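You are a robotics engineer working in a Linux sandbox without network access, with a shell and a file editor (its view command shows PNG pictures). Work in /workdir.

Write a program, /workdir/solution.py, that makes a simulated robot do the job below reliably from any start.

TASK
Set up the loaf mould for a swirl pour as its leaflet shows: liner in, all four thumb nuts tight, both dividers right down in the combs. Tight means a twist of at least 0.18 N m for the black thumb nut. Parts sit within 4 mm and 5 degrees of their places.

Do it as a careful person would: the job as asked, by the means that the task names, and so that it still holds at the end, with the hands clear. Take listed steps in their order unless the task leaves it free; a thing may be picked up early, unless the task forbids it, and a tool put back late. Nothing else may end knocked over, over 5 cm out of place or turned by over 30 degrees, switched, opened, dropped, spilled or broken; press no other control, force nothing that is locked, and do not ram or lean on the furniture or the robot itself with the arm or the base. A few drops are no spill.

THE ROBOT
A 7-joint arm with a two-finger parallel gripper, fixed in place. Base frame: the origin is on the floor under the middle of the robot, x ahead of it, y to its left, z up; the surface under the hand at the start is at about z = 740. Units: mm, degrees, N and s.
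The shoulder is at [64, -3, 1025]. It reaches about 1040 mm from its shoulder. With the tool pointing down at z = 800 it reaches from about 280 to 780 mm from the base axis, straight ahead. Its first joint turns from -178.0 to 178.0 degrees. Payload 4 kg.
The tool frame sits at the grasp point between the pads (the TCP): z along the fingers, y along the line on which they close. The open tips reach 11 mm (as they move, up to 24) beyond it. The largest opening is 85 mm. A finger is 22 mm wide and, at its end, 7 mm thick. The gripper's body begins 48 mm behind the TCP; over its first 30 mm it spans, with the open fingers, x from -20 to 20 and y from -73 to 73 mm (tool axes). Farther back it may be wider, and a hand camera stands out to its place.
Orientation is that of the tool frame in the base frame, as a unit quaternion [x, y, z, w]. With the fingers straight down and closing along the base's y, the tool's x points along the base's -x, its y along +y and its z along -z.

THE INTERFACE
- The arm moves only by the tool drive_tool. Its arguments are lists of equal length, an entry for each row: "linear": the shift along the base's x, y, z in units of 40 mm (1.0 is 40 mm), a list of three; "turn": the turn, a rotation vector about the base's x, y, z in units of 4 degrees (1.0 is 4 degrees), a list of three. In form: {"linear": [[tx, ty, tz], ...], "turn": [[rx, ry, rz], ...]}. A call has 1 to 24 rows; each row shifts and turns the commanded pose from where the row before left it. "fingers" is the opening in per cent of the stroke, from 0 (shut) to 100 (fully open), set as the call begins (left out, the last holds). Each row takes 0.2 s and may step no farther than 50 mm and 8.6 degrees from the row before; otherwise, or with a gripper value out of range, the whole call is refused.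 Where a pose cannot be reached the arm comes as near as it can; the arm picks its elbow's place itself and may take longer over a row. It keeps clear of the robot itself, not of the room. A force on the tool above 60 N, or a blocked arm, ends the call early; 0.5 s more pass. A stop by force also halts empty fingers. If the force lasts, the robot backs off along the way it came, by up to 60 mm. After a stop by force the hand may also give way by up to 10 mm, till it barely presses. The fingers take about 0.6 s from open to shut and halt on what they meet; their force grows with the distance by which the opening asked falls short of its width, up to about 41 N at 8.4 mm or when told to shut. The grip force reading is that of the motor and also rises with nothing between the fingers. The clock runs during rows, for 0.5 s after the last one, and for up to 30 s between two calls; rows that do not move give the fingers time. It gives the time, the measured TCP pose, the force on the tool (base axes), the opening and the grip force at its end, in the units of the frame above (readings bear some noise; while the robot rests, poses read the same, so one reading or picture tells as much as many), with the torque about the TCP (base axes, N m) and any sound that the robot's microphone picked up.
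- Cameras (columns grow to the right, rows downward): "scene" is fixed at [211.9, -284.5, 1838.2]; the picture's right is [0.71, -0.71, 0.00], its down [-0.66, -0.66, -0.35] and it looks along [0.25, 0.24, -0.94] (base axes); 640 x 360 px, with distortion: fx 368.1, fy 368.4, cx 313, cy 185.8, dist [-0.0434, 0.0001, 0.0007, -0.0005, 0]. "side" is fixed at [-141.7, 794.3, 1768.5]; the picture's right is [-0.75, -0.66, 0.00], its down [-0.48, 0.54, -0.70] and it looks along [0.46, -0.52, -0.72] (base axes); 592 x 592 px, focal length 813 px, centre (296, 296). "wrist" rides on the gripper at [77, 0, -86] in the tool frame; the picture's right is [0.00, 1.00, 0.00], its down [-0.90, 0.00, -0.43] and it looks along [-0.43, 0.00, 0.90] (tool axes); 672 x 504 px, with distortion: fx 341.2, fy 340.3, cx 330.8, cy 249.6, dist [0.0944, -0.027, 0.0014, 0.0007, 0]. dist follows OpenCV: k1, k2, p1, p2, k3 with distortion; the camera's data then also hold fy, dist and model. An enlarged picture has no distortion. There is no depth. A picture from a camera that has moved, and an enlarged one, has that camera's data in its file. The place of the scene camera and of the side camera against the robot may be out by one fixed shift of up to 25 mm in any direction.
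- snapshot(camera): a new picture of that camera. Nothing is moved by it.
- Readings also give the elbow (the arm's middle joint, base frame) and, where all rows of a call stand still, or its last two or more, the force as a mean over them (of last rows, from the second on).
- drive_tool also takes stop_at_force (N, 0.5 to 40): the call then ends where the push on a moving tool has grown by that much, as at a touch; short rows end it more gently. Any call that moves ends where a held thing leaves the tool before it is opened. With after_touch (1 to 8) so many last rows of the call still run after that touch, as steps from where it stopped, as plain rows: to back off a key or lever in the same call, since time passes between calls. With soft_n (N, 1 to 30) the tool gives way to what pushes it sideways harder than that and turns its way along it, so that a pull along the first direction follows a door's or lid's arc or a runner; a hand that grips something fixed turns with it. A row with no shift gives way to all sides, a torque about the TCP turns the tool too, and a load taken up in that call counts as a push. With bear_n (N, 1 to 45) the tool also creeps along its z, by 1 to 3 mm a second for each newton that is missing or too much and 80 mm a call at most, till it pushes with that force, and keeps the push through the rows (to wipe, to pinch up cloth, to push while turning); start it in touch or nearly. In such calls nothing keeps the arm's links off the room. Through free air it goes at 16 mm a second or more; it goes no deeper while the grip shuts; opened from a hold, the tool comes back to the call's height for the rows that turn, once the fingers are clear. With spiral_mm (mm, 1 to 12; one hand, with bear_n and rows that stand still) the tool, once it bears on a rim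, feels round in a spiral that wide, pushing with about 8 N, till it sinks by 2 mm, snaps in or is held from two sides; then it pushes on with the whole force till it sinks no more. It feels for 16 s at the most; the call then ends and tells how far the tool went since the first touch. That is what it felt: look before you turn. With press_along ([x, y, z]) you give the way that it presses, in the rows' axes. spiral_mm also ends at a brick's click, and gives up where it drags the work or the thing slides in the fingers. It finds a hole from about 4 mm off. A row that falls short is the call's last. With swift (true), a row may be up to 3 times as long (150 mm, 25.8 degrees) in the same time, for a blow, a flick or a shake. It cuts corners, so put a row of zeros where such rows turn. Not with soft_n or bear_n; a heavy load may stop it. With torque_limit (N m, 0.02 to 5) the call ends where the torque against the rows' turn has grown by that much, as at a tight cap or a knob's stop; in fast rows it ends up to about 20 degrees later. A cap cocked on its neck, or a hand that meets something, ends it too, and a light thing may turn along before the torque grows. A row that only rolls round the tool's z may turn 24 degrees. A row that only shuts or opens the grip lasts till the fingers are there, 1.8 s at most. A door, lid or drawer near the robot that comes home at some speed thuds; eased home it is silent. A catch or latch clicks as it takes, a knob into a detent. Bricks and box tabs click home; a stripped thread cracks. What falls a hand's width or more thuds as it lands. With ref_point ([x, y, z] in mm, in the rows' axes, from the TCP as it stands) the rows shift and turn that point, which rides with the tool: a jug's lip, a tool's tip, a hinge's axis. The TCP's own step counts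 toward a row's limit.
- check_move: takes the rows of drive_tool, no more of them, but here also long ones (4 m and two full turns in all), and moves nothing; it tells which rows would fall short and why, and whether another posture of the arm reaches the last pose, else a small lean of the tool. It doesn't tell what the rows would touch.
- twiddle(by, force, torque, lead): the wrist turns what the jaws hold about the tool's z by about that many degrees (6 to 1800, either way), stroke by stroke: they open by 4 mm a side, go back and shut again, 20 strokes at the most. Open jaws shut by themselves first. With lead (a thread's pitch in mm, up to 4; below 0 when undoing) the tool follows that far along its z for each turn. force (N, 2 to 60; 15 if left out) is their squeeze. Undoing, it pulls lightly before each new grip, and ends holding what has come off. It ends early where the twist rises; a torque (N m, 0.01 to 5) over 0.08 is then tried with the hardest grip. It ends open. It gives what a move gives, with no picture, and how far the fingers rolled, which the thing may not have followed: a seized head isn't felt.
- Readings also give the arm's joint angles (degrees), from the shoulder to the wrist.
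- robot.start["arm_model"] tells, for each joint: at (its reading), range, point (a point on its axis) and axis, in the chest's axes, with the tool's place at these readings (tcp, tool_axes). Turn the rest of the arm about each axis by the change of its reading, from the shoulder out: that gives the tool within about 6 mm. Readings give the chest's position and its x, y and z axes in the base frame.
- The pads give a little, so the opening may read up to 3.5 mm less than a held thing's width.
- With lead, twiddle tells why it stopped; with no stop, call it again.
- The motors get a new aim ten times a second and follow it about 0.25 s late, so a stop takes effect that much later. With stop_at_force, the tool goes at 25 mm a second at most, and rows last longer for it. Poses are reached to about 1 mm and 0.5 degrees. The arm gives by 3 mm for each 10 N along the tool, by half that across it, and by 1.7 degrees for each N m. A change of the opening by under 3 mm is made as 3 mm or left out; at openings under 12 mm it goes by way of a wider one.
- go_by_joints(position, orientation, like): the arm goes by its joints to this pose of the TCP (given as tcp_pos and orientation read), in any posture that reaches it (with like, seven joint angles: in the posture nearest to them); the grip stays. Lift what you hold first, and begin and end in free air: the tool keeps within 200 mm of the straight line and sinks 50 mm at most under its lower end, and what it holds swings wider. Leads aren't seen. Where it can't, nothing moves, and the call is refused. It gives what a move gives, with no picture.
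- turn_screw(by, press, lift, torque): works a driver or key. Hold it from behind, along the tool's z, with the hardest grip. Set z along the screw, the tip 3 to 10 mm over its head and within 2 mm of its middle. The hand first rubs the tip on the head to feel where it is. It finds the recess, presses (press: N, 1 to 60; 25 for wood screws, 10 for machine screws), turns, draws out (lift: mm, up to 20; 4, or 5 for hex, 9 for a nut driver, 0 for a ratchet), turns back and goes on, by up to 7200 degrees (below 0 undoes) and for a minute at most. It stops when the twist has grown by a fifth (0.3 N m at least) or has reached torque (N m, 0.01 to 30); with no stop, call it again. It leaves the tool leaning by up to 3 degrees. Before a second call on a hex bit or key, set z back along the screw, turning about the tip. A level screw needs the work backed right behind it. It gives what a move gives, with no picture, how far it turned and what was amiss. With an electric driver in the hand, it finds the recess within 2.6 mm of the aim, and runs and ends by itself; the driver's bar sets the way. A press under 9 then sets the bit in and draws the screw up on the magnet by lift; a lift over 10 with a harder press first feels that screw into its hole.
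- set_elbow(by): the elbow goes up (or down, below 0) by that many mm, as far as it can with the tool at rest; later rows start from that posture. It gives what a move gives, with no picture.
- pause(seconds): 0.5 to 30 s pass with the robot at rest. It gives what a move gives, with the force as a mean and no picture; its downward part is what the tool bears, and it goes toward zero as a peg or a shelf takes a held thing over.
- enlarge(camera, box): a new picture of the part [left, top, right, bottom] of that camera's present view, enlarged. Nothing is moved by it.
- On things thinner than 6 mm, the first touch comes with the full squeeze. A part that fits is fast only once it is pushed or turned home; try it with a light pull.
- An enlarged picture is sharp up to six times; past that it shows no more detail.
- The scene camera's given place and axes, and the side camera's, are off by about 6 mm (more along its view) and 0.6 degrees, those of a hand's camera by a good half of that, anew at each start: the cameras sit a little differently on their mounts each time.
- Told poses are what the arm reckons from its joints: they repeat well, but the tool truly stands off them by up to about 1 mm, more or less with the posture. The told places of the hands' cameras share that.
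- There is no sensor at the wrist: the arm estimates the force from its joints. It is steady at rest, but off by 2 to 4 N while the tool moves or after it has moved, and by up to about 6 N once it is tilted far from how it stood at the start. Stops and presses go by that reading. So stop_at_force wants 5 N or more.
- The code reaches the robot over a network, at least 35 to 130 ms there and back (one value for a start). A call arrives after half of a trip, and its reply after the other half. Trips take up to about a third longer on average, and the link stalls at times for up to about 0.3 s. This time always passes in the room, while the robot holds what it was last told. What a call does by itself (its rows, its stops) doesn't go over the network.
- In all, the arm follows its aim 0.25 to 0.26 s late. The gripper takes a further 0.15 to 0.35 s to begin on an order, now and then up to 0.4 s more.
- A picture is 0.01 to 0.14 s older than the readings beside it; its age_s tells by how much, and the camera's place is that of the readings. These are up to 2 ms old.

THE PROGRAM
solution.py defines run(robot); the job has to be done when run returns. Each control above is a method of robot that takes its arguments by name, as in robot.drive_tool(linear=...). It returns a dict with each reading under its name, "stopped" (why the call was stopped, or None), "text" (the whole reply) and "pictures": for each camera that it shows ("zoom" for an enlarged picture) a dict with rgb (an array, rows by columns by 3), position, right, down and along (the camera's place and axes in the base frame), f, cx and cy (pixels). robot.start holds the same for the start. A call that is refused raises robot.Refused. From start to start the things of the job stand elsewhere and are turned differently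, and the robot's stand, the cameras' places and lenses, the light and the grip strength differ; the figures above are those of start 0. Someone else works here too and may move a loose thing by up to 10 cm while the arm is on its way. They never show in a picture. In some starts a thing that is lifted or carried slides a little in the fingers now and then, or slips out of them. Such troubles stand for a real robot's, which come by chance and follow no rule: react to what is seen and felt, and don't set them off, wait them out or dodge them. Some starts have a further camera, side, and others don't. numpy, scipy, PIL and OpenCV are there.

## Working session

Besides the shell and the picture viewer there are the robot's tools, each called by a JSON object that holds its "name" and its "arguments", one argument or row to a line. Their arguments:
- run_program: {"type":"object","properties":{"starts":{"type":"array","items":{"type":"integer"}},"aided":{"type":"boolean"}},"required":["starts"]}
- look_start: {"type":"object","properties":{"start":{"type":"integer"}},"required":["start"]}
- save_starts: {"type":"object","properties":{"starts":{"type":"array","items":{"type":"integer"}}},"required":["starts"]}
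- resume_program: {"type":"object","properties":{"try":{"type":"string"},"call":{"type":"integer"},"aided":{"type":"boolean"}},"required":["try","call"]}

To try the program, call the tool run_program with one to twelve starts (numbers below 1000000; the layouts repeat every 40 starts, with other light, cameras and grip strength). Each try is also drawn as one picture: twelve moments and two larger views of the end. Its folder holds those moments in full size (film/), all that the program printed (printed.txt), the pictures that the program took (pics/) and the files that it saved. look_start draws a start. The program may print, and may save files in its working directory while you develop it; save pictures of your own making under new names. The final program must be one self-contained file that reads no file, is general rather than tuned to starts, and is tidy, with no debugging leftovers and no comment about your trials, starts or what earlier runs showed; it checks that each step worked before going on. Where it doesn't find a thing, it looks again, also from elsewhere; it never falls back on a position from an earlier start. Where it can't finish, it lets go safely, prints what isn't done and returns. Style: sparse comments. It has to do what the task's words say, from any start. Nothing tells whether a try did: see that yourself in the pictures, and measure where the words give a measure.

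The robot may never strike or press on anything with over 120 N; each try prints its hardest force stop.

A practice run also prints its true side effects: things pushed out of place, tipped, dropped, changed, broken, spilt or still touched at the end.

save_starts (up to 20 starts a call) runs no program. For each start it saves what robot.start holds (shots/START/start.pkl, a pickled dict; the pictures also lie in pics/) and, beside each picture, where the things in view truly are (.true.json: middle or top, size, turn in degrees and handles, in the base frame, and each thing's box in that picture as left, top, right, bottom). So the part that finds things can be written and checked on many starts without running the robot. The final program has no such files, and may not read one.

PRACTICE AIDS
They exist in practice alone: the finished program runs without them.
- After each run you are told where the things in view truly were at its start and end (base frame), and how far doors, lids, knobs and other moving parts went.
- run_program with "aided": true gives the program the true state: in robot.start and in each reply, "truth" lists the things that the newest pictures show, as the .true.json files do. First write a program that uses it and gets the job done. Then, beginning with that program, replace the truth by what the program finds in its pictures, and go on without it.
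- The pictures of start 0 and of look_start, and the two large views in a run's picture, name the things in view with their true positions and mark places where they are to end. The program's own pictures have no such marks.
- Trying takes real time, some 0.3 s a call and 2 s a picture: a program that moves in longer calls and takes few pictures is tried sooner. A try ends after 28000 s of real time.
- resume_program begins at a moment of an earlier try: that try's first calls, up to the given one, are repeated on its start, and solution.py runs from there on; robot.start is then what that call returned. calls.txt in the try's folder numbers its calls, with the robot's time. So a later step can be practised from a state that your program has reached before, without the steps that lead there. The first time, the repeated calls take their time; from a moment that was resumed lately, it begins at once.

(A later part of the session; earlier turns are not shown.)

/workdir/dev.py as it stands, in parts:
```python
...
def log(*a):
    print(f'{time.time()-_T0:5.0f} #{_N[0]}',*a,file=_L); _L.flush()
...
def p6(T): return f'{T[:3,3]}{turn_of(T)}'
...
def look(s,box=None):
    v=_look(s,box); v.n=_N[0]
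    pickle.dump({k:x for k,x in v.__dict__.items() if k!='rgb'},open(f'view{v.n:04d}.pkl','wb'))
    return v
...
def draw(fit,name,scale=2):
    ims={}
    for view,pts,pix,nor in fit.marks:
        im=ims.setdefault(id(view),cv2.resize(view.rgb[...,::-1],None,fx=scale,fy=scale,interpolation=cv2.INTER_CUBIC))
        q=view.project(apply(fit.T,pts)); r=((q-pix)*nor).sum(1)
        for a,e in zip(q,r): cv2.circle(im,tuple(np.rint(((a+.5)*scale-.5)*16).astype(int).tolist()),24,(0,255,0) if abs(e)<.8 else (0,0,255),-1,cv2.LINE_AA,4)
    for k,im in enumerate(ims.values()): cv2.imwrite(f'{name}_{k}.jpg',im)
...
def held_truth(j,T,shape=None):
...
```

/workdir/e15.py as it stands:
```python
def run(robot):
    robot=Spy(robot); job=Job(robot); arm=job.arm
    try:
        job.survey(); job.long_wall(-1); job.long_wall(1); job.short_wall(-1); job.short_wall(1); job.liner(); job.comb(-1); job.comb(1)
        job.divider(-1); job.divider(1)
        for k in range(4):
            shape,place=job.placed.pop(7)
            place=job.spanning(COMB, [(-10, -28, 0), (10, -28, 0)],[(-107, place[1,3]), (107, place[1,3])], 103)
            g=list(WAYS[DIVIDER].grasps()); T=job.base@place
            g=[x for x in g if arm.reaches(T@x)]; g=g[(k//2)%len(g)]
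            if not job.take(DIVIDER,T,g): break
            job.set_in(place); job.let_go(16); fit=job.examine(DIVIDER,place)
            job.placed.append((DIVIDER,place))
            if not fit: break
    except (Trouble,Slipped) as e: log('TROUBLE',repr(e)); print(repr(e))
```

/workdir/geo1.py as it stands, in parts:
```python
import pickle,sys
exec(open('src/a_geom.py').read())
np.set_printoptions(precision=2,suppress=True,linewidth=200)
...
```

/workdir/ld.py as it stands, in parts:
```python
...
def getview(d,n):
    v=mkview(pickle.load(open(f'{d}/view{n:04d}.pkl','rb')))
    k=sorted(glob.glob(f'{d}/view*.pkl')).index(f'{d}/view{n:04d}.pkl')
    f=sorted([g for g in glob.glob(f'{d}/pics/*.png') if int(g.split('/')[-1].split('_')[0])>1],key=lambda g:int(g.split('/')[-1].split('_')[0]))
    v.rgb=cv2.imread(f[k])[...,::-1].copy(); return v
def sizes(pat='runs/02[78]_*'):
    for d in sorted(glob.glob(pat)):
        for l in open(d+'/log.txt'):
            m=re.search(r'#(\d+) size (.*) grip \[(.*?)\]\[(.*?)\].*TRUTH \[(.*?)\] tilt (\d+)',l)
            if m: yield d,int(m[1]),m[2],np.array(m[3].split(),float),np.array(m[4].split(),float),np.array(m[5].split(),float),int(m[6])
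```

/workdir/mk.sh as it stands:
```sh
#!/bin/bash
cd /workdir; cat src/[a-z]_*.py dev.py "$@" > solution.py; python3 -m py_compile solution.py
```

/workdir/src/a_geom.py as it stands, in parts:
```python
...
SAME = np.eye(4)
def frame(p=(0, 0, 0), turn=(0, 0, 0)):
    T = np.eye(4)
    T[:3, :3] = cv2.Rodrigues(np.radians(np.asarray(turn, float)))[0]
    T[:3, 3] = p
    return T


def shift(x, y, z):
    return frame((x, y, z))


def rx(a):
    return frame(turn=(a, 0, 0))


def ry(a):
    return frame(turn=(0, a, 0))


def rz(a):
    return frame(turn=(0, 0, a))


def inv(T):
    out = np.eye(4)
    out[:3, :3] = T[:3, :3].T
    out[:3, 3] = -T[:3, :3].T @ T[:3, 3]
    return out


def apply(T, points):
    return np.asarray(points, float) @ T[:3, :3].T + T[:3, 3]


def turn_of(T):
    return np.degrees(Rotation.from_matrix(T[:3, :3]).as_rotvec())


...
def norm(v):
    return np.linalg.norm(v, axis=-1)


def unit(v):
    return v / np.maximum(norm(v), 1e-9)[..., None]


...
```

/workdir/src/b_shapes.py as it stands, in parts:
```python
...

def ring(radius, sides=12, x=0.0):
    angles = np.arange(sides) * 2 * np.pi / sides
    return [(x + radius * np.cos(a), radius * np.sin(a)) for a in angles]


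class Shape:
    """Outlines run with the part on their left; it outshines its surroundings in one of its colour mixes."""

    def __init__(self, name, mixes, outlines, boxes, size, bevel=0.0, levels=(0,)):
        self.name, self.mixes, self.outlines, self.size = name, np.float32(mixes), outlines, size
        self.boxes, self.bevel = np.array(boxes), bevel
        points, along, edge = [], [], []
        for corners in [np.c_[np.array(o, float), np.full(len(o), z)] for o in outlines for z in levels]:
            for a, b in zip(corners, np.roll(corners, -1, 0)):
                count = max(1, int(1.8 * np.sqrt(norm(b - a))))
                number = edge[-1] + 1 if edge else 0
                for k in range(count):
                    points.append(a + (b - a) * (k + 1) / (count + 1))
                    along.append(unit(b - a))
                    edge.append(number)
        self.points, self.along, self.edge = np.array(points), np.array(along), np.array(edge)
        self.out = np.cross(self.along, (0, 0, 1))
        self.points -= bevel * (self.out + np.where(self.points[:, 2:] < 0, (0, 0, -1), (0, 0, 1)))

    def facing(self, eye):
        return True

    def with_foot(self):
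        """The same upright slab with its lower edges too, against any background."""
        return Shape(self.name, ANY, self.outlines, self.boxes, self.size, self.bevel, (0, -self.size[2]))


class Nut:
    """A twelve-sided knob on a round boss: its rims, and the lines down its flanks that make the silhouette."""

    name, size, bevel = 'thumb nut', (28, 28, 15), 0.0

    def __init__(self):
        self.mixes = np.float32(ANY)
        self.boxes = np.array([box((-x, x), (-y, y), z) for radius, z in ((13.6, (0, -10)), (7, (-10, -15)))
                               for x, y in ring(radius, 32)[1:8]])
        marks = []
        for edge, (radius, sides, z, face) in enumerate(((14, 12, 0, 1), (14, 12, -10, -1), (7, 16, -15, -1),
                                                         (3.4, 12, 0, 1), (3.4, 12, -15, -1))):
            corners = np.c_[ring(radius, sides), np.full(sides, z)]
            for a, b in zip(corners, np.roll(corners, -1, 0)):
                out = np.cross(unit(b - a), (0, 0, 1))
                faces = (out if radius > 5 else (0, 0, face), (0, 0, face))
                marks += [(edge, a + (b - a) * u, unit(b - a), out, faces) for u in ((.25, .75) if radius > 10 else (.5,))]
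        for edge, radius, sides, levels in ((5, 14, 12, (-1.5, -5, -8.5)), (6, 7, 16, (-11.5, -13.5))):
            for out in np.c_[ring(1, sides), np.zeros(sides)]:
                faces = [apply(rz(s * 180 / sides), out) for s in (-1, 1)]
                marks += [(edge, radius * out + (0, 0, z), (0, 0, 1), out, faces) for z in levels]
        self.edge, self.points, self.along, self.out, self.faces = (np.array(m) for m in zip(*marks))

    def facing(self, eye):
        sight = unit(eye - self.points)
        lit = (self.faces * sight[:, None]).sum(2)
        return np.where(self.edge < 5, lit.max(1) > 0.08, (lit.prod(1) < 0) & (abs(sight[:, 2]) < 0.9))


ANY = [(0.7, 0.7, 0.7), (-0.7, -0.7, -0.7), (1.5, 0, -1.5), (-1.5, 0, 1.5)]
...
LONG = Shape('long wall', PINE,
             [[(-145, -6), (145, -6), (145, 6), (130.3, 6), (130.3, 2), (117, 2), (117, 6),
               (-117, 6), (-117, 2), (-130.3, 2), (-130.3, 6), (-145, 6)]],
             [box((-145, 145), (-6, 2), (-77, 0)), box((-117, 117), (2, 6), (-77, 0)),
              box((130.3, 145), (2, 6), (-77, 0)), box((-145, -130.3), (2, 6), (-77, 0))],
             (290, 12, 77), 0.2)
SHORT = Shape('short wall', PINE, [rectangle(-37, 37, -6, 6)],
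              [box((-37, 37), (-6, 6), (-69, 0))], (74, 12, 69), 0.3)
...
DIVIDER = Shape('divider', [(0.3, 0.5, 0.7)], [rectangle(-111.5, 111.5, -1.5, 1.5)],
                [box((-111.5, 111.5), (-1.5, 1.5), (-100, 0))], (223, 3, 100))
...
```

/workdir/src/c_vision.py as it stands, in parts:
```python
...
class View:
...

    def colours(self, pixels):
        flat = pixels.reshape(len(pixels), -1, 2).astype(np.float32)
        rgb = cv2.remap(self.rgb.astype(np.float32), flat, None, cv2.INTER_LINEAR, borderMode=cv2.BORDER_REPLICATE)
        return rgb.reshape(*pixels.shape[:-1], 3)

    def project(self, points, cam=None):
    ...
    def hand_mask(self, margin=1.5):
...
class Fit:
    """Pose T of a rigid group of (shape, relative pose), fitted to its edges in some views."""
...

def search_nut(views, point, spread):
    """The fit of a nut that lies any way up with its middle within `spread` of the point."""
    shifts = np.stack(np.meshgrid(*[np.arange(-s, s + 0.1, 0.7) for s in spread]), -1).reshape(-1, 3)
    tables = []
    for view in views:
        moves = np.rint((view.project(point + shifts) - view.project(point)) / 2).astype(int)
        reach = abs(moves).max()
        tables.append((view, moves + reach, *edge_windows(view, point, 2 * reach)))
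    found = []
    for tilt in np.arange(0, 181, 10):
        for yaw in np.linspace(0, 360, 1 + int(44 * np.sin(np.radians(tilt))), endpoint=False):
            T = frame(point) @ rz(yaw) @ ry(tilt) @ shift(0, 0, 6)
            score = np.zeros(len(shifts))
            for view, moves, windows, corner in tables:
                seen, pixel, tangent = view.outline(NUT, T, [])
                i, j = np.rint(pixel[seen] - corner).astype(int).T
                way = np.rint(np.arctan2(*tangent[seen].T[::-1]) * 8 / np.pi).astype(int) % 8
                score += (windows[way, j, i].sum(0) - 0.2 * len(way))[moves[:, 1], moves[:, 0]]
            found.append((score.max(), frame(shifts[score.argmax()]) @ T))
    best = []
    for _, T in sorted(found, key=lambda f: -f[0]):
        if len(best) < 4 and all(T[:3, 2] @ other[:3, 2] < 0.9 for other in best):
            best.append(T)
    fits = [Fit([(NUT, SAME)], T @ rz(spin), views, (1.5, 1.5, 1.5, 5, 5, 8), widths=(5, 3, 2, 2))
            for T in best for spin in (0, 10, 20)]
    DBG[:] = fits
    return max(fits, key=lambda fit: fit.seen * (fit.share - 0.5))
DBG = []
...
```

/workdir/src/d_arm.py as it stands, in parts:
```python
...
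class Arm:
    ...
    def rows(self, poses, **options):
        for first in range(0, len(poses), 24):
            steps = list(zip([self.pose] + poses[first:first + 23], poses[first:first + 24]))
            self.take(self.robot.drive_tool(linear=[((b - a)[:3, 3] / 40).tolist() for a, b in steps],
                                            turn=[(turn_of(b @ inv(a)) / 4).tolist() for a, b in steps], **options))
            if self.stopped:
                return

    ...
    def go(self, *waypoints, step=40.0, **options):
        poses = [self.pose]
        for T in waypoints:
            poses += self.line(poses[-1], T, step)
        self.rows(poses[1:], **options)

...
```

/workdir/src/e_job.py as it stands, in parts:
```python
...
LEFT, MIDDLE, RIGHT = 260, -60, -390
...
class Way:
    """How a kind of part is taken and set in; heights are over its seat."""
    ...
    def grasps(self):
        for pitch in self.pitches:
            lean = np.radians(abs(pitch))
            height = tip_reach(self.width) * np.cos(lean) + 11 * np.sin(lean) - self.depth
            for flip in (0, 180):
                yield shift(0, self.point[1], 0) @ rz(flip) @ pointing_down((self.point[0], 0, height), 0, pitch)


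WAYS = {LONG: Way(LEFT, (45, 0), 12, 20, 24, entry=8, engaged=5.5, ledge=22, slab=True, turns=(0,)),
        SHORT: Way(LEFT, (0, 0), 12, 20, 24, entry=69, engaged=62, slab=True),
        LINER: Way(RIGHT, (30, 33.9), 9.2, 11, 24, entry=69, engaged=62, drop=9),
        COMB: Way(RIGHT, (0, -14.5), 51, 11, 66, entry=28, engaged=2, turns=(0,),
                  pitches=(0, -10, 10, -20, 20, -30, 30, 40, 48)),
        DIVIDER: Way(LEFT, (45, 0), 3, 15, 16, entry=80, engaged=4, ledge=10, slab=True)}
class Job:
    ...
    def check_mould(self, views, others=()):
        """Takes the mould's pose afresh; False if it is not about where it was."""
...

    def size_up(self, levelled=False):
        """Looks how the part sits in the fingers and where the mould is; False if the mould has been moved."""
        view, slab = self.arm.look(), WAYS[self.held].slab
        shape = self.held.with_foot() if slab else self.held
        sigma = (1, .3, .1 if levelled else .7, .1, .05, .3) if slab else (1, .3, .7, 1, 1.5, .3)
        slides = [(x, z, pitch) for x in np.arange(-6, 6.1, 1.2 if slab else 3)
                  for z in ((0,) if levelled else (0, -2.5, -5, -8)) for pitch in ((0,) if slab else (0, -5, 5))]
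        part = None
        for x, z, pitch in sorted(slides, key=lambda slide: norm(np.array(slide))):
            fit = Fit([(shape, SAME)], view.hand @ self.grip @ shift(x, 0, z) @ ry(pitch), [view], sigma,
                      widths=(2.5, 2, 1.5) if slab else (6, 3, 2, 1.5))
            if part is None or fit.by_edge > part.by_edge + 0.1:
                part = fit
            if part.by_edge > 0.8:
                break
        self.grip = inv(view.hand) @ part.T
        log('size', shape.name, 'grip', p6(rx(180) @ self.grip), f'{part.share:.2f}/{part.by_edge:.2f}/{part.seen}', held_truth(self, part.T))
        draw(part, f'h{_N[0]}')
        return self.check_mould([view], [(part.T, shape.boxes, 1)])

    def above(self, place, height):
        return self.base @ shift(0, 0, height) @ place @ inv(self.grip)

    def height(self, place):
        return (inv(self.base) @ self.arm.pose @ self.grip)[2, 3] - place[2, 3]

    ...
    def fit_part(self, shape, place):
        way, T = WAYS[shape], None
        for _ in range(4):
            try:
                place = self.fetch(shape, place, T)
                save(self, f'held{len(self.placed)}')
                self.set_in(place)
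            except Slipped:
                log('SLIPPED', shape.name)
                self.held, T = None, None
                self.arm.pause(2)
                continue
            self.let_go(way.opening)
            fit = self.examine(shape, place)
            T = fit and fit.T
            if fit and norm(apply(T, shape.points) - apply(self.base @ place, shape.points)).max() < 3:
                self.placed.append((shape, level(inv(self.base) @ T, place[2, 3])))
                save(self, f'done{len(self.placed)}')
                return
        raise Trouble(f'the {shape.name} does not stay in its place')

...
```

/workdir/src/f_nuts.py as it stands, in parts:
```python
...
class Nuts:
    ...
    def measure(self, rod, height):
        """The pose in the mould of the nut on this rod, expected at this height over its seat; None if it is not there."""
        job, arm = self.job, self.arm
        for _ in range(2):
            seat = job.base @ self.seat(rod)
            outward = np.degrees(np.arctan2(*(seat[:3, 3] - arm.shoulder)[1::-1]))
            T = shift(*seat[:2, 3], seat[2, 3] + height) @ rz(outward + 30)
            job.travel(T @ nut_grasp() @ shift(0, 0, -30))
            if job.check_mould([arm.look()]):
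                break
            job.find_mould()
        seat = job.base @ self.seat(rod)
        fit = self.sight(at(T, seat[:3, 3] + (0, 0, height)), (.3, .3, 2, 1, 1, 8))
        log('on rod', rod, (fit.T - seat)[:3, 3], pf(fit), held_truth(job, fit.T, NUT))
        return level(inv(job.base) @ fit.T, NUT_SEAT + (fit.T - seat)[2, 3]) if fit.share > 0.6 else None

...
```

View /workdir/v/a.png

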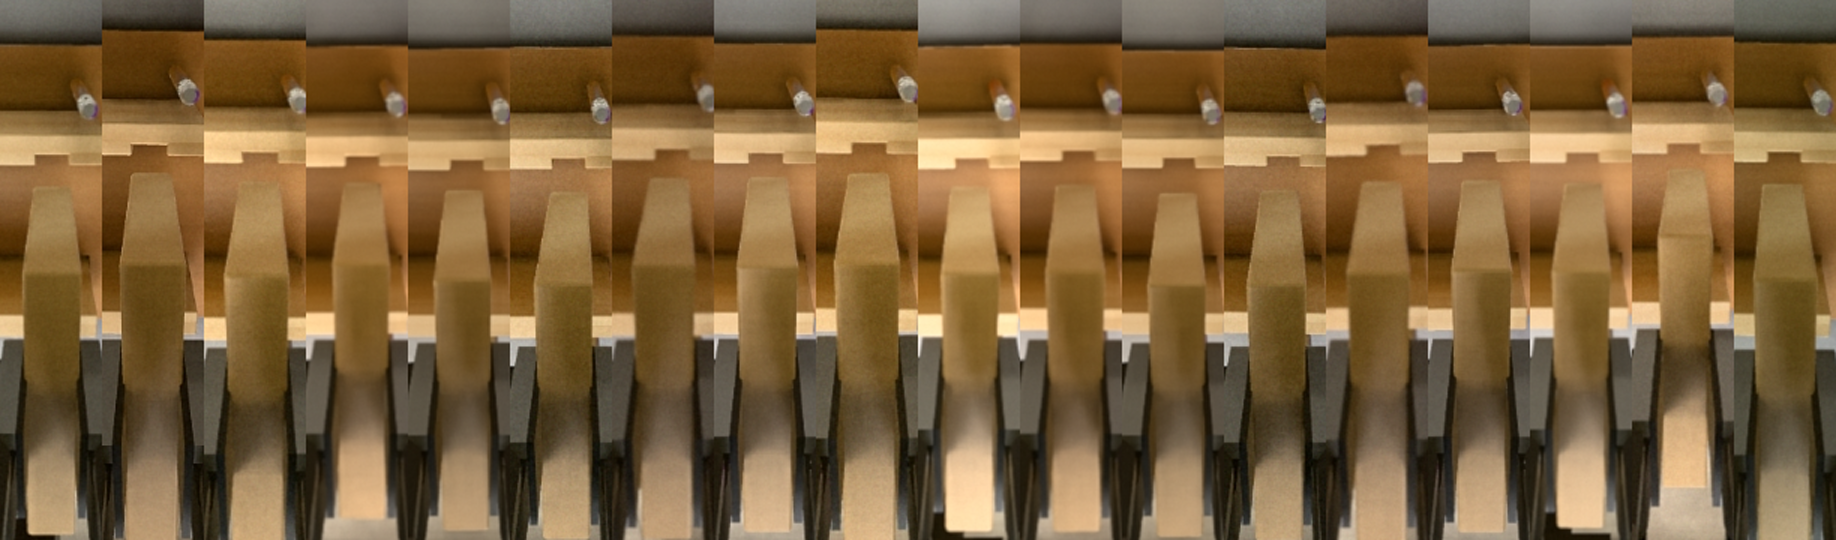

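```bash
cd /workdir && rm -rf old4 && cp -r src old4 && python3 - <<'E'
s=open('src/b_shapes.py').read()
old=s[s.index('class Shape:'):s.index('class Nut:')]
new='''def marks_along(a, b):
    count = max(1, int(1.8 * np.sqrt(norm(b - a))))
    return [a + (b - a) * (k + 1) / (count + 1) for k in range(count)]


def sides(outline, z):
    corners = np.c_[np.array(outline, float), np.full(len(outline), z)]
    return [(a, b, np.cross(unit(b - a), (0, 0, 1))) for a, b in zip(corners, np.roll(corners, -1, 0))]


class Shape:
    """Its top outlines run with the part on their left; it outshines its surroundings in one of its colour mixes."""

    def __init__(self, name, mixes, outlines, boxes, size, bevel=0.0, prisms=None):
        self.name, self.mixes, self.size = name, np.float32(mixes), size
        self.boxes, self.bevel = np.array(boxes), bevel
        edges = [side for outline in outlines for side in sides(outline, 0)]
        marks = [(k, p - bevel * (out + (0, 0, 1)), unit(b - a), out)
                 for k, (a, b, out) in enumerate(edges) for p in marks_along(a, b)]
        self.edge, self.points, self.along, self.out = (np.array(m) for m in zip(*marks))
        self.wire = Wire(self, prisms or [(outlines[0], 0, -size[2])])

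    def facing(self, eye):
        return True


class Wire:
    """All edges of a shape's prisms (outline, top, bottom), for a part in any pose and against any background."""

    def __init__(self, shape, prisms):
        self.mixes, self.boxes, self.bevel = np.float32(ANY), shape.boxes, shape.bevel
        self.lines, up = [], np.array([0, 0, 1])
        for outline, top, bottom in prisms:
            rim, down = sides(outline, top), up * (bottom - top)
            for (a, b, out), (_, _, onward) in zip(rim, rim[1:] + rim[:1]):
                self.lines += [(a, b, out, up), (a + down, b + down, out, -up), (b, b + down, out, onward)]
        marks = [(k, p - self.bevel * (m + n), unit(b - a), unit(m + n), (m, n))
                 for k, (a, b, m, n) in enumerate(self.lines) for p in marks_along(a, b)]
        self.edge, self.points, self.along, self.out, self.faces = (np.array(m) for m in zip(*marks))

    def facing(self, eye):
        return (self.faces * unit(eye - self.points)[:, None]).sum(2).max(1) > 0.03


'''
s=s.replace(old,new)
s=s.replace('''        for edge, (radius, sides, z, face) in enumerate(''','''        for edge, (radius, count, z, face) in enumerate(''')
s=s.replace('''            corners = np.c_[ring(radius, sides), np.full(sides, z)]
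            for a, b in zip(corners, np.roll(corners, -1, 0)):
                out = np.cross(unit(b - a), (0, 0, 1))
''','''            for a, b, out in sides(ring(radius, count), z):
''')
s=s.replace('''for edge, radius, sides, levels in''','''for edge, radius, count, levels in''').replace("np.c_[ring(1, sides), np.zeros(sides)]","np.c_[ring(1, count), np.zeros(count)]").replace("rz(s * 180 / sides)","rz(s * 180 / count)")
s=s.replace('''def ring(radius, sides=12, x=0.0):
    angles = np.arange(sides) * 2 * np.pi / sides''','''def ring(radius, count=12, x=0.0):
    angles = np.arange(count) * 2 * np.pi / count''')
open('src/b_shapes.py','w').write(s)

s=open('src/c_vision.py').read()
s=s.replace('''def search_nut(''','''def edge_maps(view):
    """How clearly an edge runs through each pixel in each of eight directions, from 0 to 1."""
    down, right = np.gradient(cv2.GaussianBlur(view.rgb.astype(np.float32), (0, 0), 0.9), axis=(0, 1))
    full, maps = np.hypot(norm(down), norm(right)) + 1e-3, []
    for a in np.arange(8) * np.pi / 8:
        slope = full * (norm(down * np.cos(a) - right * np.sin(a)) / full) ** 6
        sharp = np.maximum(slope - cv2.GaussianBlur(slope, (0, 0), 2.5), 0)
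        maps.append(cv2.GaussianBlur(cv2.dilate(sharp / (sharp + 3), np.ones((3, 3))), (0, 0), 0.8))
    return np.float32(maps)


def evidence(view, maps, points, along):
    """The maps' values where edges through these points would show; NaN outside the picture."""
    pixel = view.project(points)
    tangent = view.project(points + along) - pixel
    way = np.rint(np.arctan2(tangent[..., 1], tangent[..., 0]) * 8 / np.pi).astype(int) % 8
    inside = view.inside(pixel, 2)
    i, j = np.moveaxis(np.rint(pixel * inside[..., None]).astype(int), -1, 0)
    return np.where(inside, maps[way, j, i], np.nan)


def slide_of(wire, grip, views, sigma):
    """Where a slab has slid to in the jaws, by those of its corners that stay put between views from the hand."""
    maps = np.min([edge_maps(view) for view in views], 0)
    steps = [np.arange(-3.5 * s, 3.5 * s + 0.01, step) for s, step in zip(sigma, (0.5, 1, 0.5))]
    slides = np.stack(np.meshgrid(*steps[:2]), -1).reshape(-1, 2)
    across = abs(wire.along[:, 1]) > 0.9
    weight, best = 1 / np.bincount(wire.edge)[wire.edge], (-np.inf, None)
    for pitch in steps[2]:
        T = ry(pitch) @ grip
        shows = across & wire.facing(apply(inv(T), views[0].cam[:3, 3]))
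        points = apply(T, wire.points[shows]) + np.insert(slides, 1, 0, 1)[:, None]
        score = np.nan_to_num(evidence(views[0], maps, points, T[:3, 1]) - 0.1) @ weight[shows]
        score -= 0.06 * (norm(slides / sigma[:2]) + abs(pitch / sigma[2]))
        x, z = slides[score.argmax()]
        best = max(best, (score.max(), shift(x, 0, z) @ T), key=lambda b: b[0])
    DBG[:] = [best[0], maps]
    return best[1]


def search_nut(''')
s=s.replace('''    def colours(self, pixels):''','''    def from_hand(self):
        view = copy.copy(self)
        view.cam, view.hand = inv(self.hand) @ self.cam, SAME
        return view

    def colours(self, pixels):''')
open('src/c_vision.py','w').write(s)
s=open('src/a_geom.py').read()
s='import copy\n\n'+s
open('src/a_geom.py','w').write(s)
E
cat > t8.py <<'E'
from ld import *
import sys
SH={s.name:s for s in (LONG,SHORT,DIVIDER)}
name=sys.argv[1]; rows=[x for x in sizes() if x[2]==name]; shape=SH[name]
ims=[]
for a,b in zip(rows,rows[1:]):
    if a[0]!=b[0] or b[1]-a[1]>7 or abs(a[6]-b[6])>1: continue
    vs=[getview(a[0],x[1]) for x in (a,b)]
    G=[g for g in WAYS[shape].grasps()]; est=rx(180)@frame(a[3],a[4])
    g=min((inv(g) for g in G),key=lambda g:norm(turn_of(inv(g)@est)))
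    c=(0,0,-shape.size[2]/2); e2=rx(180)@frame(b[3],b[4]); tr=apply(e2,np.array(c)+b[5])
    hv=[v.from_hand() for v in vs]; t=time.time()
    T=slide_of(shape.wire,g,hv,np.array((3.5,5,8)))
    f=Fit([(shape.wire,SAME)],T,hv[1:],(.5,.3,.7,.2,.3,.3),widths=(2.5,2,1.5))
    err=tr-apply(f.T,c); sl=f.T@inv(g)
    print(a[0][5:],a[1],f'sc{DBG[0]:.2f} sh{f.share:.2f} slide',sl[:3,3].round(1),turn_of(sl).round(1),'err',err.round(1),'tilt',b[6],'<<<' if abs(err[0])>1.6 else '')
E
python3 t8.py "short wall" | cut -c1-150
```

```text
027_start0 109 sc1.62 sh0.60 slide [ 5.2  0.3 -9.5] [-0.   6.   0.1] err [-9.2 -0.4  9.6] tilt 1 <<<
027_start0 140 sc1.38 sh0.84 slide [0.3 0.2 0.3] [-0.1 -0.3  0.1] err [ 0.2 -0.7 -0.5] tilt 0 
027_start16 105 sc1.86 sh0.79 slide [ 0.3 -0.1 -0.5] [0.  0.5 0. ] err [0.3 0.1 0.9] tilt 0 
027_start16 136 sc1.67 sh0.77 slide [-0.6  0.1 -0.7] [ 0.2  0.4 -0.1] err [ 0.5 -0.9  0.4] tilt 0 
027_start21 105 sc1.37 sh0.57 slide [ 4.5 -0.3 -7.7] [ 0.1  6.1 -0.2] err [-7.8  0.9  7.7] tilt 0 <<<
027_start21 136 sc1.71 sh0.89 slide [-1.   0.1 -0.7] [-0.   0.4  0.1] err [ 1.3  0.1 -0. ] tilt 0 
027_start22 109 sc1.11 sh0.53 slide [ 4.6  0.  -4.8] [ 0.   5.7 -0. ] err [-8.6  0.2  9.1] tilt 0 <<<
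027_start22 141 sc1.47 sh0.66 slide [ 4.9 -0.  -7.6] [ 0.1  5.1 -0.1] err [-8.4 -0.5  9.3] tilt 0 <<<
027_start25 129 sc1.26 sh0.74 slide [-0.2  0.2  1.2] [-0.1  0.2 -0. ] err [-0.1 -0.1 -2.1] tilt 0 
027_start25 160 sc1.54 sh0.72 slide [ 5.   0.1 -3.1] [0.1 5.6 0. ] err [-9.1 -0.4  6.1] tilt 0 <<<
027_start29 109 sc1.37 sh0.74 slide [-0.8  0.1  0.4] [-0.1 -0.2  0.2] err [ 0.3  0.7 -0.2] tilt 0 
027_start29 140 sc1.89 sh0.91 slide [-0.3  0.2 -0.3] [-0.   0.4  0.2] err [-0.2 -0.5  0.9] tilt 0 
027_start3 106 sc1.15 sh0.77 slide [0.2 0.1 0.4] [-0.   0.2  0.1] err [-0.3  0.3 -0.8] tilt 0 
027_start3 137 sc1.51 sh0.86 slide [-0.7  0.1  0.2] [0.1 1.2 0.1] err [-1.1 -0.1  0.4] tilt 1 
027_start42 109 sc1.44 sh0.88 slide [ 1.  -0.  -1.7] [ 0.1  1.2 -0. ] err [-0.8  0.9  1.1] tilt 0 
027_start42 140 sc1.66 sh0.86 slide [-0.2  0.2 -0.6] [0.1 0.3 0.2] err [ 0.8 -0.8  0.4] tilt 1 
027_start45 121 sc1.75 sh0.70 slide [-0.5 -0.  -0.5] [-0.   0.4  0.1] err [-0.2  0.7 -0.5] tilt 0 
027_start45 152 sc1.68 sh0.77 slide [-0.8  0.1  0.2] [0.  0.6 0.1] err [ 0.4 -0.3 -0. ] tilt 0 
027_start47 138 sc1.65 sh0.66 slide [ 4.9  0.2 -9. ] [-0.   5.3  0.2] err [-8.5 -1.1  8.2] tilt 1 <<<
028_start22 117 sc1.18 sh0.76 slide [-0.1  0.2 -0.6] [ 0.   0.5 -0. ] err [-0.2 -0.5  0.8] tilt 1 
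028_start22 148 sc1.57 sh0.90 slide [ 0.6  0.5 -0.3] [-0.   0.5  0.4] err [-0.1 -0.7  0.7] tilt 0 
028_start25 121 sc1.26 sh0.84 slide [ 0.4  0.3 -1. ] [0.  0.6 0. ] err [-2.2 -0.8 -1.2] tilt 0 <<<
028_start25 152 sc1.74 sh0.86 slide [ 0.2  0.4 -0.4] [-0.   0.4  0.3] err [-0.3 -1.  -1.9] tilt 1 
028_start29 147 sc1.33 sh0.70 slide [-1.2 -0.3  0.6] [ 0.  -1.  -0.1] err [ 2.2  0.1 -1.2] tilt 1 <<<
028_start29 178 sc1.83 sh0.84 slide [0.3 0.1 0. ] [-0.   0.1  0.1] err [-0.4 -0.6  0.1] tilt 0 
028_start3 113 sc1.19 sh0.82 slide [-0.5 -0.3 -1.1] [-0.   0.6 -0. ] err [-0.9  0.3  0.1] tilt 0 
028_start3 144 sc1.57 sh0.88 slide [-0.5  0.1 -0.2] [-0.1  0.6  0.2] err [ 0.2  0.1 -0.5] tilt 0 
028_start42 117 sc1.30 sh0.89 slide [ 0.  -0.1 -0.5] [-0.1  0.4 -0. ] err [0.1 0.1 0.3] tilt 0 
028_start42 148 sc1.77 sh0.81 slide [-0.3  0.2  0.3] [ 0.1 -0.1  0.1] err [ 0.4 -0.7  0.9] tilt 0 
028_start47 120 sc1.35 sh0.69 slide [ 4.6 -0.2 -8. ] [ 0.   5.6 -0.1] err [-6.9 -0.6  7.4] tilt 1 <<<
028_start50 133 sc1.50 sh0.67 slide [ 4.1 -0.2  4.1] [ 0.1  4.5 -0.2] err [-6.9 -0.4  7.2] tilt 1 <<<
028_start53 113 sc1.49 sh0.84 slide [ 0.4 -0.3 -0.9] [ 0.   0.4 -0.1] err [0.3 0.5 0.7] tilt 0 
028_start53 144 sc1.71 sh0.53 slide [ 4.5  0.  -7.8] [ 0.1  5.9 -0. ] err [-7.1  0.6  8. ] tilt 0 <<<
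```

```bash
cd /workdir && python3 - <<'E'
s=open('src/e_job.py').read()
old=s[s.index('    def size_up('):s.index('    def above(')]
new='''    def size_up(self, levelled=False):
        """Looks how the part sits in the fingers and where the mould is; False if the mould has been moved."""
        arm, shape = self.arm, self.held
        views, stand = [arm.look()], arm.pose
        if WAYS[shape].slab:
            for x in (-7, 7):
                arm.go(stand @ shift(x, 0, 0))
                views.append(arm.look())
            seen = [view.from_hand() for view in views]
            grip = slide_of(shape.wire, self.grip, seen, np.array((3.5, 0.3, 0.6) if levelled else (3.5, 5, 8)))
            part = Fit([(shape.wire, SAME)], grip, seen, (.5, .3, .2 if levelled else .7, .2, .2, .3), widths=(2.5, 2, 1.5))
        else:
            fits = (Fit([(shape, SAME)], self.grip @ shift(x, 0, z) @ ry(pitch), [views[0].from_hand()], (1, .3, .7, 1, 1.5, .3))
                    for z in (0, -4, -8) for x in (0, -3, 3, -6, 6) for pitch in (0, -5, 5))
            part = next(fits)
            for fit in fits:
                if part.by_edge > 0.8:
                    break
                part = fit if fit.by_edge > part.by_edge + 0.1 else part
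        self.grip = part.T
        log('size', shape.name, 'grip', p6(rx(180) @ self.grip), f'{part.share:.2f}/{part.by_edge:.2f}/{part.seen}', held_truth(self, arm.pose @ part.T))
        draw(part, f'h{_N[0]}')
        return self.check_mould(views, [(view.hand @ part.T, shape.boxes, 1) for view in views])

'''
s=s.replace(old,new)
s=s.replace("LONG: Way(LEFT, (45, 0), 12, 20,","LONG: Way(LEFT, (45, 0), 12, 34,").replace("SHORT: Way(LEFT, (0, 0), 12, 20,","SHORT: Way(LEFT, (0, 0), 12, 32,")
open('src/e_job.py','w').write(s)
E
grep -n "def grasps" -A7 src/e_job.py; ./mk.sh e15.py
```

```text
18:    def grasps(self):
19-        for pitch in self.pitches:
20-            lean = np.radians(abs(pitch))
21-            height = tip_reach(self.width) * np.cos(lean) + 11 * np.sin(lean) - self.depth
22-            for flip in (0, 180):
23-                yield shift(0, self.point[1], 0) @ rz(flip) @ pointing_down((self.point[0], 0, height), 0, pitch)
24-
25-
```

```bash
cd /workdir && python3 - <<'E'
s=open('src/e_job.py').read()
s=s.replace("SHORT: Way(LEFT, (0, 0), 12, 32,","SHORT: Way(LEFT, (-8, 0), 12, 32,")
open('src/e_job.py','w').write(s)
s=open('src/c_vision.py').read()
s=s.replace("    return np.float32(maps)\n","    return np.float32(maps) * (1 - view.hand_mask())\n")
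open('src/c_vision.py','w').write(s)
s=open('e15.py').read()
s=s.replace("range(4)","range(2)")
open('e15.py','w').write(s)
E
./mk.sh e15.py
```

```text
(no output)
```

{"name": "run_program", "arguments": {
  "starts": [3,25,47,50,53,45],
  "aided": true
}}

```text
start 3: the program ran to its end; ended at 719 s after 527 calls; force stops 0; side effects: none; picture: runs/029_start3/film.png
truly, at the start (base frame, mm): grooved mould base middle [453.0, -121.0, 798.0], turned -99.0 degrees; purple mould liner middle [443.0, -369.0, 787.0], turned -88.0 degrees; long mould wall middle [516.0, 304.0, 789.0], turned -5.0 degrees; short mould wall middle [436.0, 117.0, 785.0], turned -95.0 degrees; red comb clamp middle [364.0, -470.0, 758.0], turned -88.0 degrees; swirl divider middle [508.0, 208.0, 801.0], turned -5.0 degrees; long mould wall middle [512.0, 254.0, 789.0], turned -5.0 degrees; short mould wall middle [565.0, 106.0, 785.0], turned -95.0 degrees; red comb clamp middle [530.0, -463.0, 758.0], turned -88.0 degrees; swirl divider middle [505.0, 163.0, 801.0], turned -5.0 degrees; black thumb nut middle [354.0, -567.0, 758.0], turned 14.0 degrees; black thumb nut middle [437.0, -562.0, 758.0], turned -128.0 degrees; black thumb nut middle [500.0, -578.0, 749.0], turned -147.0 degrees; black thumb nut middle [593.0, -537.0, 758.0], turned 114.0 degrees; loaf mould leaflet middle [791.0, 90.0, 873.0], turned -90.0 degrees; slotted parts board middle [508.0, 206.0, 753.0], turned -95.0 degrees
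truly, at the end (base frame, mm): grooved mould base middle [453.0, -121.0, 798.0], turned -99.0 degrees; purple mould liner middle [454.0, -120.0, 796.0], turned 171.0 degrees; long mould wall middle [414.0, -115.0, 790.0], turned -99.0 degrees; short mould wall middle [434.0, -244.0, 794.0], turned -99.0 degrees; red comb clamp middle [435.0, -241.0, 836.0], turned 82.0 degrees; swirl divider middle [443.0, -118.0, 814.0], turned -98.0 degrees; long mould wall middle [492.0, -127.0, 790.0], turned 81.0 degrees; short mould wall middle [472.0, 1.0, 794.0], turned -98.0 degrees; red comb clamp middle [471.0, -1.0, 836.0], turned -99.0 degrees; swirl divider middle [463.0, -123.0, 814.0], turned -99.0 degrees; black thumb nut middle [354.0, -567.0, 758.0], turned 14.0 degrees; black thumb nut middle [437.0, -562.0, 758.0], turned -128.0 degrees; black thumb nut middle [500.0, -578.0, 749.0], turned -147.0 degrees; black thumb nut middle [593.0, -537.0, 758.0], turned 114.0 degrees; slotted parts board middle [508.0, 203.0, 753.0], turned -95.0 degrees; loaf mould leaflet middle [791.0, 90.0, 873.0], turned -90.0 degrees

start 25: the program ran to its end; ended at 213 s after 146 calls; force stops 0; side effects: none; picture: runs/029_start25/film.png
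truly, at the start (base frame, mm): grooved mould base middle [511.0, -121.0, 798.0], turned -90.0 degrees; purple mould liner middle [522.0, -363.0, 787.0], turned -91.0 degrees; long mould wall middle [508.0, 302.0, 789.0], turned -2.0 degrees; short mould wall middle [436.0, 111.0, 785.0], turned -92.0 degrees; red comb clamp middle [438.0, -459.0, 758.0], turned -91.0 degrees; swirl divider middle [504.0, 205.0, 801.0], turned -2.0 degrees; long mould wall middle [506.0, 252.0, 789.0], turned -2.0 degrees; short mould wall middle [566.0, 107.0, 785.0], turned -92.0 degrees; red comb clamp middle [604.0, -461.0, 758.0], turned -91.0 degrees; swirl divider middle [503.0, 160.0, 801.0], turned -2.0 degrees; black thumb nut middle [408.0, -601.0, 747.0], turned 20.0 degrees; black thumb nut middle [459.0, -538.0, 758.0], turned -16.0 degrees; black thumb nut middle [526.0, -540.0, 758.0], turned -175.0 degrees; black thumb nut middle [632.0, -575.0, 749.0], turned -76.0 degrees; fittings board middle [521.0, -438.0, 745.0], turned -91.0 degrees
truly, at the end (base frame, mm): grooved mould base middle [511.0, -121.0, 798.0], turned -90.0 degrees; purple mould liner middle [522.0, -363.0, 787.0], turned -91.0 degrees; long mould wall middle [551.0, -134.0, 795.0], turned 90.0 degrees; short mould wall middle [436.0, 111.0, 785.0], turned -92.0 degrees; red comb clamp middle [438.0, -459.0, 758.0], turned -91.0 degrees; swirl divider middle [504.0, 200.0, 801.0], turned -2.0 degrees; long mould wall middle [532.0, -136.0, 798.0], turned 91.0 degrees; short mould wall middle [566.0, 107.0, 785.0], turned -92.0 degrees; red comb clamp middle [604.0, -461.0, 758.0], turned -91.0 degrees; swirl divider middle [503.0, 160.0, 801.0], turned -2.0 degrees; black thumb nut middle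 [408.0, -601.0, 747.0], turned 20.0 degrees; black thumb nut middle [459.0, -538.0, 758.0], turned -16.0 degrees; black thumb nut middle [526.0, -540.0, 758.0], turned -175.0 degrees; black thumb nut middle [632.0, -575.0, 749.0], turned -76.0 degrees; fittings board middle [521.0, -438.0, 745.0], turned -91.0 degrees
Trouble('no long wall in sight')

start 47: the program ran to its end; ended at 460 s after 326 calls; force stops 0; side effects: none; picture: runs/029_start47/film.png
truly, at the start (base frame, mm): grooved mould base middle [530.0, 16.0, 798.0], turned -90.0 degrees; purple mould liner middle [584.0, -236.0, 787.0], turned -95.0 degrees; long mould wall middle [577.0, 446.0, 789.0], turned -1.0 degrees; short mould wall middle [509.0, 254.0, 785.0], turned -91.0 degrees; red comb clamp middle [492.0, -325.0, 758.0], turned -95.0 degrees; swirl divider middle [575.0, 350.0, 801.0], turned -1.0 degrees; long mould wall middle [576.0, 396.0, 789.0], turned -1.0 degrees; short mould wall middle [639.0, 252.0, 785.0], turned -91.0 degrees; red comb clamp middle [658.0, -341.0, 758.0], turned -95.0 degrees; swirl divider middle [575.0, 305.0, 801.0], turned -1.0 degrees; black thumb nut middle [414.0, -401.0, 758.0], turned -158.0 degrees; black thumb nut middle [520.0, -400.0, 758.0], turned 178.0 degrees; black thumb nut middle [577.0, -415.0, 758.0], turned -24.0 degrees; black thumb nut middle [652.0, -419.0, 758.0], turned -17.0 degrees; fittings board middle [577.0, -311.0, 745.0], turned -95.0 degrees
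truly, at the end (base frame, mm): grooved mould base middle [530.0, 16.0, 798.0], turned -90.0 degrees; purple mould liner middle [547.0, 22.0, 855.0], turned -21.0 degrees; long mould wall middle [486.0, 16.0, 791.0], turned -90.0 degrees; short mould wall middle [530.0, -108.0, 794.0], turned -91.0 degrees; red comb clamp middle [492.0, -325.0, 758.0], turned -95.0 degrees; swirl divider middle [576.0, 345.0, 801.0], turned -1.0 degrees; long mould wall middle [575.0, 15.0, 791.0], turned 90.0 degrees; short mould wall middle [530.0, 139.0, 794.0], turned -90.0 degrees; red comb clamp middle [658.0, -341.0, 758.0], turned -95.0 degrees; swirl divider middle [576.0, 306.0, 801.0], turned -1.0 degrees; black thumb nut middle [414.0, -401.0, 758.0], turned -158.0 degrees; black thumb nut middle [520.0, -400.0, 758.0], turned 178.0 degrees; black thumb nut middle [577.0, -415.0, 758.0], turned -24.0 degrees; black thumb nut middle [652.0, -419.0, 758.0], turned -17.0 degrees; slotted parts board middle [575.0, 348.0, 753.0], turned -91.0 degrees
Trouble('no liner in sight')

start 50: the program ran to its end; ended at 272 s after 209 calls; force stops 0; side effects: lm end0 is still touched; picture: runs/029_start50/film.png
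truly, at the start (base frame, mm): grooved mould base middle [497.0, -19.0, 798.0], turned -86.0 degrees; purple mould liner middle [470.0, -277.0, 787.0], turned -85.0 degrees; long mould wall middle [540.0, 400.0, 789.0], turned -2.0 degrees; short mould wall middle [468.0, 209.0, 785.0], turned -92.0 degrees; red comb clamp middle [404.0, -397.0, 758.0], turned -86.0 degrees; swirl divider middle [536.0, 304.0, 801.0], turned -2.0 degrees; long mould wall middle [538.0, 350.0, 789.0], turned -2.0 degrees; short mould wall middle [598.0, 205.0, 785.0], turned -92.0 degrees; red comb clamp middle [570.0, -386.0, 758.0], turned -86.0 degrees; swirl divider middle [535.0, 259.0, 801.0], turned -2.0 degrees; black thumb nut middle [364.0, -458.0, 758.0], turned -145.0 degrees; black thumb nut middle [457.0, -468.0, 758.0], turned 4.0 degrees; black thumb nut middle [527.0, -463.0, 758.0], turned 4.0 degrees; black thumb nut middle [637.0, -318.0, 758.0], turned 151.0 degrees; fittings board middle [485.0, -369.0, 745.0], turned -86.0 degrees
truly, at the end (base frame, mm): grooved mould base middle [497.0, -19.0, 798.0], turned -86.0 degrees; purple mould liner middle [470.0, -277.0, 787.0], turned -85.0 degrees; long mould wall middle [453.0, -22.0, 791.0], turned -86.0 degrees; short mould wall middle [509.0, -70.0, 1069.0], turned -90.0 degrees; red comb clamp middle [404.0, -397.0, 758.0], turned -86.0 degrees; swirl divider middle [538.0, 300.0, 801.0], turned -2.0 degrees; long mould wall middle [540.0, -16.0, 791.0], turned 94.0 degrees; short mould wall middle [508.0, -143.0, 834.0], turned -84.0 degrees; red comb clamp middle [570.0, -386.0, 758.0], turned -86.0 degrees; swirl divider middle [536.0, 261.0, 801.0], turned -2.0 degrees; black thumb nut middle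 [364.0, -458.0, 758.0], turned -145.0 degrees; black thumb nut middle [457.0, -468.0, 758.0], turned 4.0 degrees; black thumb nut middle [527.0, -463.0, 758.0], turned 4.0 degrees; black thumb nut middle [637.0, -318.0, 758.0], turned 151.0 degrees
Trouble('the mould is not in sight')

start 53: the program ran to its end; ended at 701 s after 502 calls; force stops 0; side effects: none; picture: runs/029_start53/film.png
truly, at the start (base frame, mm): grooved mould base middle [422.0, -80.0, 798.0], turned -90.0 degrees; purple mould liner middle [378.0, -325.0, 787.0], turned -87.0 degrees; long mould wall middle [452.0, 336.0, 789.0], turned -3.0 degrees; short mould wall middle [376.0, 147.0, 785.0], turned -93.0 degrees; red comb clamp middle [301.0, -427.0, 758.0], turned -87.0 degrees; swirl divider middle [446.0, 240.0, 801.0], turned -3.0 degrees; long mould wall middle [449.0, 286.0, 789.0], turned -3.0 degrees; short mould wall middle [506.0, 139.0, 785.0], turned -93.0 degrees; red comb clamp middle [467.0, -417.0, 758.0], turned -87.0 degrees; swirl divider middle [444.0, 195.0, 801.0], turned -3.0 degrees; black thumb nut middle [284.0, -503.0, 758.0], turned 3.0 degrees; black thumb nut middle [378.0, -501.0, 758.0], turned 171.0 degrees; black thumb nut middle [423.0, -494.0, 758.0], turned 3.0 degrees; black thumb nut middle [545.0, -477.0, 758.0], turned 33.0 degrees; slotted parts board middle [446.0, 238.0, 753.0], turned -93.0 degrees; loaf mould leaflet middle [737.0, 193.0, 873.0], turned -91.0 degrees
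truly, at the end (base frame, mm): grooved mould base middle [422.0, -80.0, 798.0], turned -90.0 degrees; purple mould liner middle [424.0, -79.0, 796.0], turned -180.0 degrees; long mould wall middle [382.0, -80.0, 790.0], turned -90.0 degrees; short mould wall middle [422.0, -204.0, 794.0], turned -91.0 degrees; red comb clamp middle [421.0, -201.0, 836.0], turned 91.0 degrees; swirl divider middle [413.0, -79.0, 814.0], turned -90.0 degrees; long mould wall middle [462.0, -81.0, 790.0], turned 90.0 degrees; short mould wall middle [422.0, 43.0, 794.0], turned -90.0 degrees; red comb clamp middle [421.0, 41.0, 836.0], turned -91.0 degrees; swirl divider middle [431.0, -79.0, 814.0], turned -90.0 degrees; black thumb nut middle [284.0, -503.0, 758.0], turned 3.0 degrees; black thumb nut middle [378.0, -501.0, 758.0], turned 171.0 degrees; black thumb nut middle [423.0, -494.0, 758.0], turned 3.0 degrees; black thumb nut middle [545.0, -477.0, 758.0], turned 33.0 degrees; slotted parts board middle [447.0, 236.0, 753.0], turned -93.0 degrees; loaf mould leaflet middle [737.0, 193.0, 873.0], turned -91.0 degrees

start 45: the program ran to its end; ended at 924 s after 655 calls; force stops 0; side effects: lm divider1 is still touched; picture: runs/029_start45/film.png
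truly, at the start (base frame, mm): grooved mould base middle [572.0, -130.0, 798.0], turned -90.0 degrees; purple mould liner middle [552.0, -375.0, 787.0], turned -90.0 degrees; long mould wall middle [526.0, 275.0, 789.0], turned 0.0 degrees; short mould wall middle [463.0, 81.0, 785.0], turned -90.0 degrees; red comb clamp middle [469.0, -473.0, 758.0], turned -90.0 degrees; swirl divider middle [527.0, 179.0, 801.0], turned 0.0 degrees; long mould wall middle [526.0, 225.0, 789.0], turned 0.0 degrees; short mould wall middle [593.0, 82.0, 785.0], turned -90.0 degrees; red comb clamp middle [635.0, -473.0, 758.0], turned -90.0 degrees; swirl divider middle [527.0, 133.0, 801.0], turned 0.0 degrees; black thumb nut middle [447.0, -547.0, 758.0], turned 0.0 degrees; black thumb nut middle [509.0, -559.0, 758.0], turned 80.0 degrees; black thumb nut middle [565.0, -554.0, 758.0], turned -111.0 degrees; black thumb nut middle [612.0, -568.0, 758.0], turned -6.0 degrees; slotted parts board middle [527.0, 177.0, 753.0], turned -90.0 degrees
truly, at the end (base frame, mm): grooved mould base middle [572.0, -131.0, 798.0], turned -90.0 degrees; purple mould liner middle [573.0, -132.0, 796.0], turned 180.0 degrees; long mould wall middle [533.0, -131.0, 790.0], turned -90.0 degrees; short mould wall middle [572.0, -254.0, 794.0], turned -90.0 degrees; red comb clamp middle [571.0, -252.0, 836.0], turned 90.0 degrees; swirl divider middle [562.0, -131.0, 814.0], turned -90.0 degrees; long mould wall middle [611.0, -130.0, 790.0], turned 90.0 degrees; short mould wall middle [573.0, -7.0, 794.0], turned -90.0 degrees; red comb clamp middle [572.0, -9.0, 836.0], turned -90.0 degrees; swirl divider middle [583.0, -148.0, 863.0], turned -92.0 degrees; black thumb nut middle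 [447.0, -547.0, 758.0], turned 0.0 degrees; black thumb nut middle [509.0, -559.0, 758.0], turned 80.0 degrees; black thumb nut middle [565.0, -554.0, 758.0], turned -111.0 degrees; black thumb nut middle [612.0, -568.0, 758.0], turned -6.0 degrees; slotted parts board middle [527.0, 177.0, 753.0], turned -89.0 degrees; loaf mould leaflet middle [881.0, 115.0, 873.0], turned -87.0 degrees
Trouble('the divider does not go in')
```

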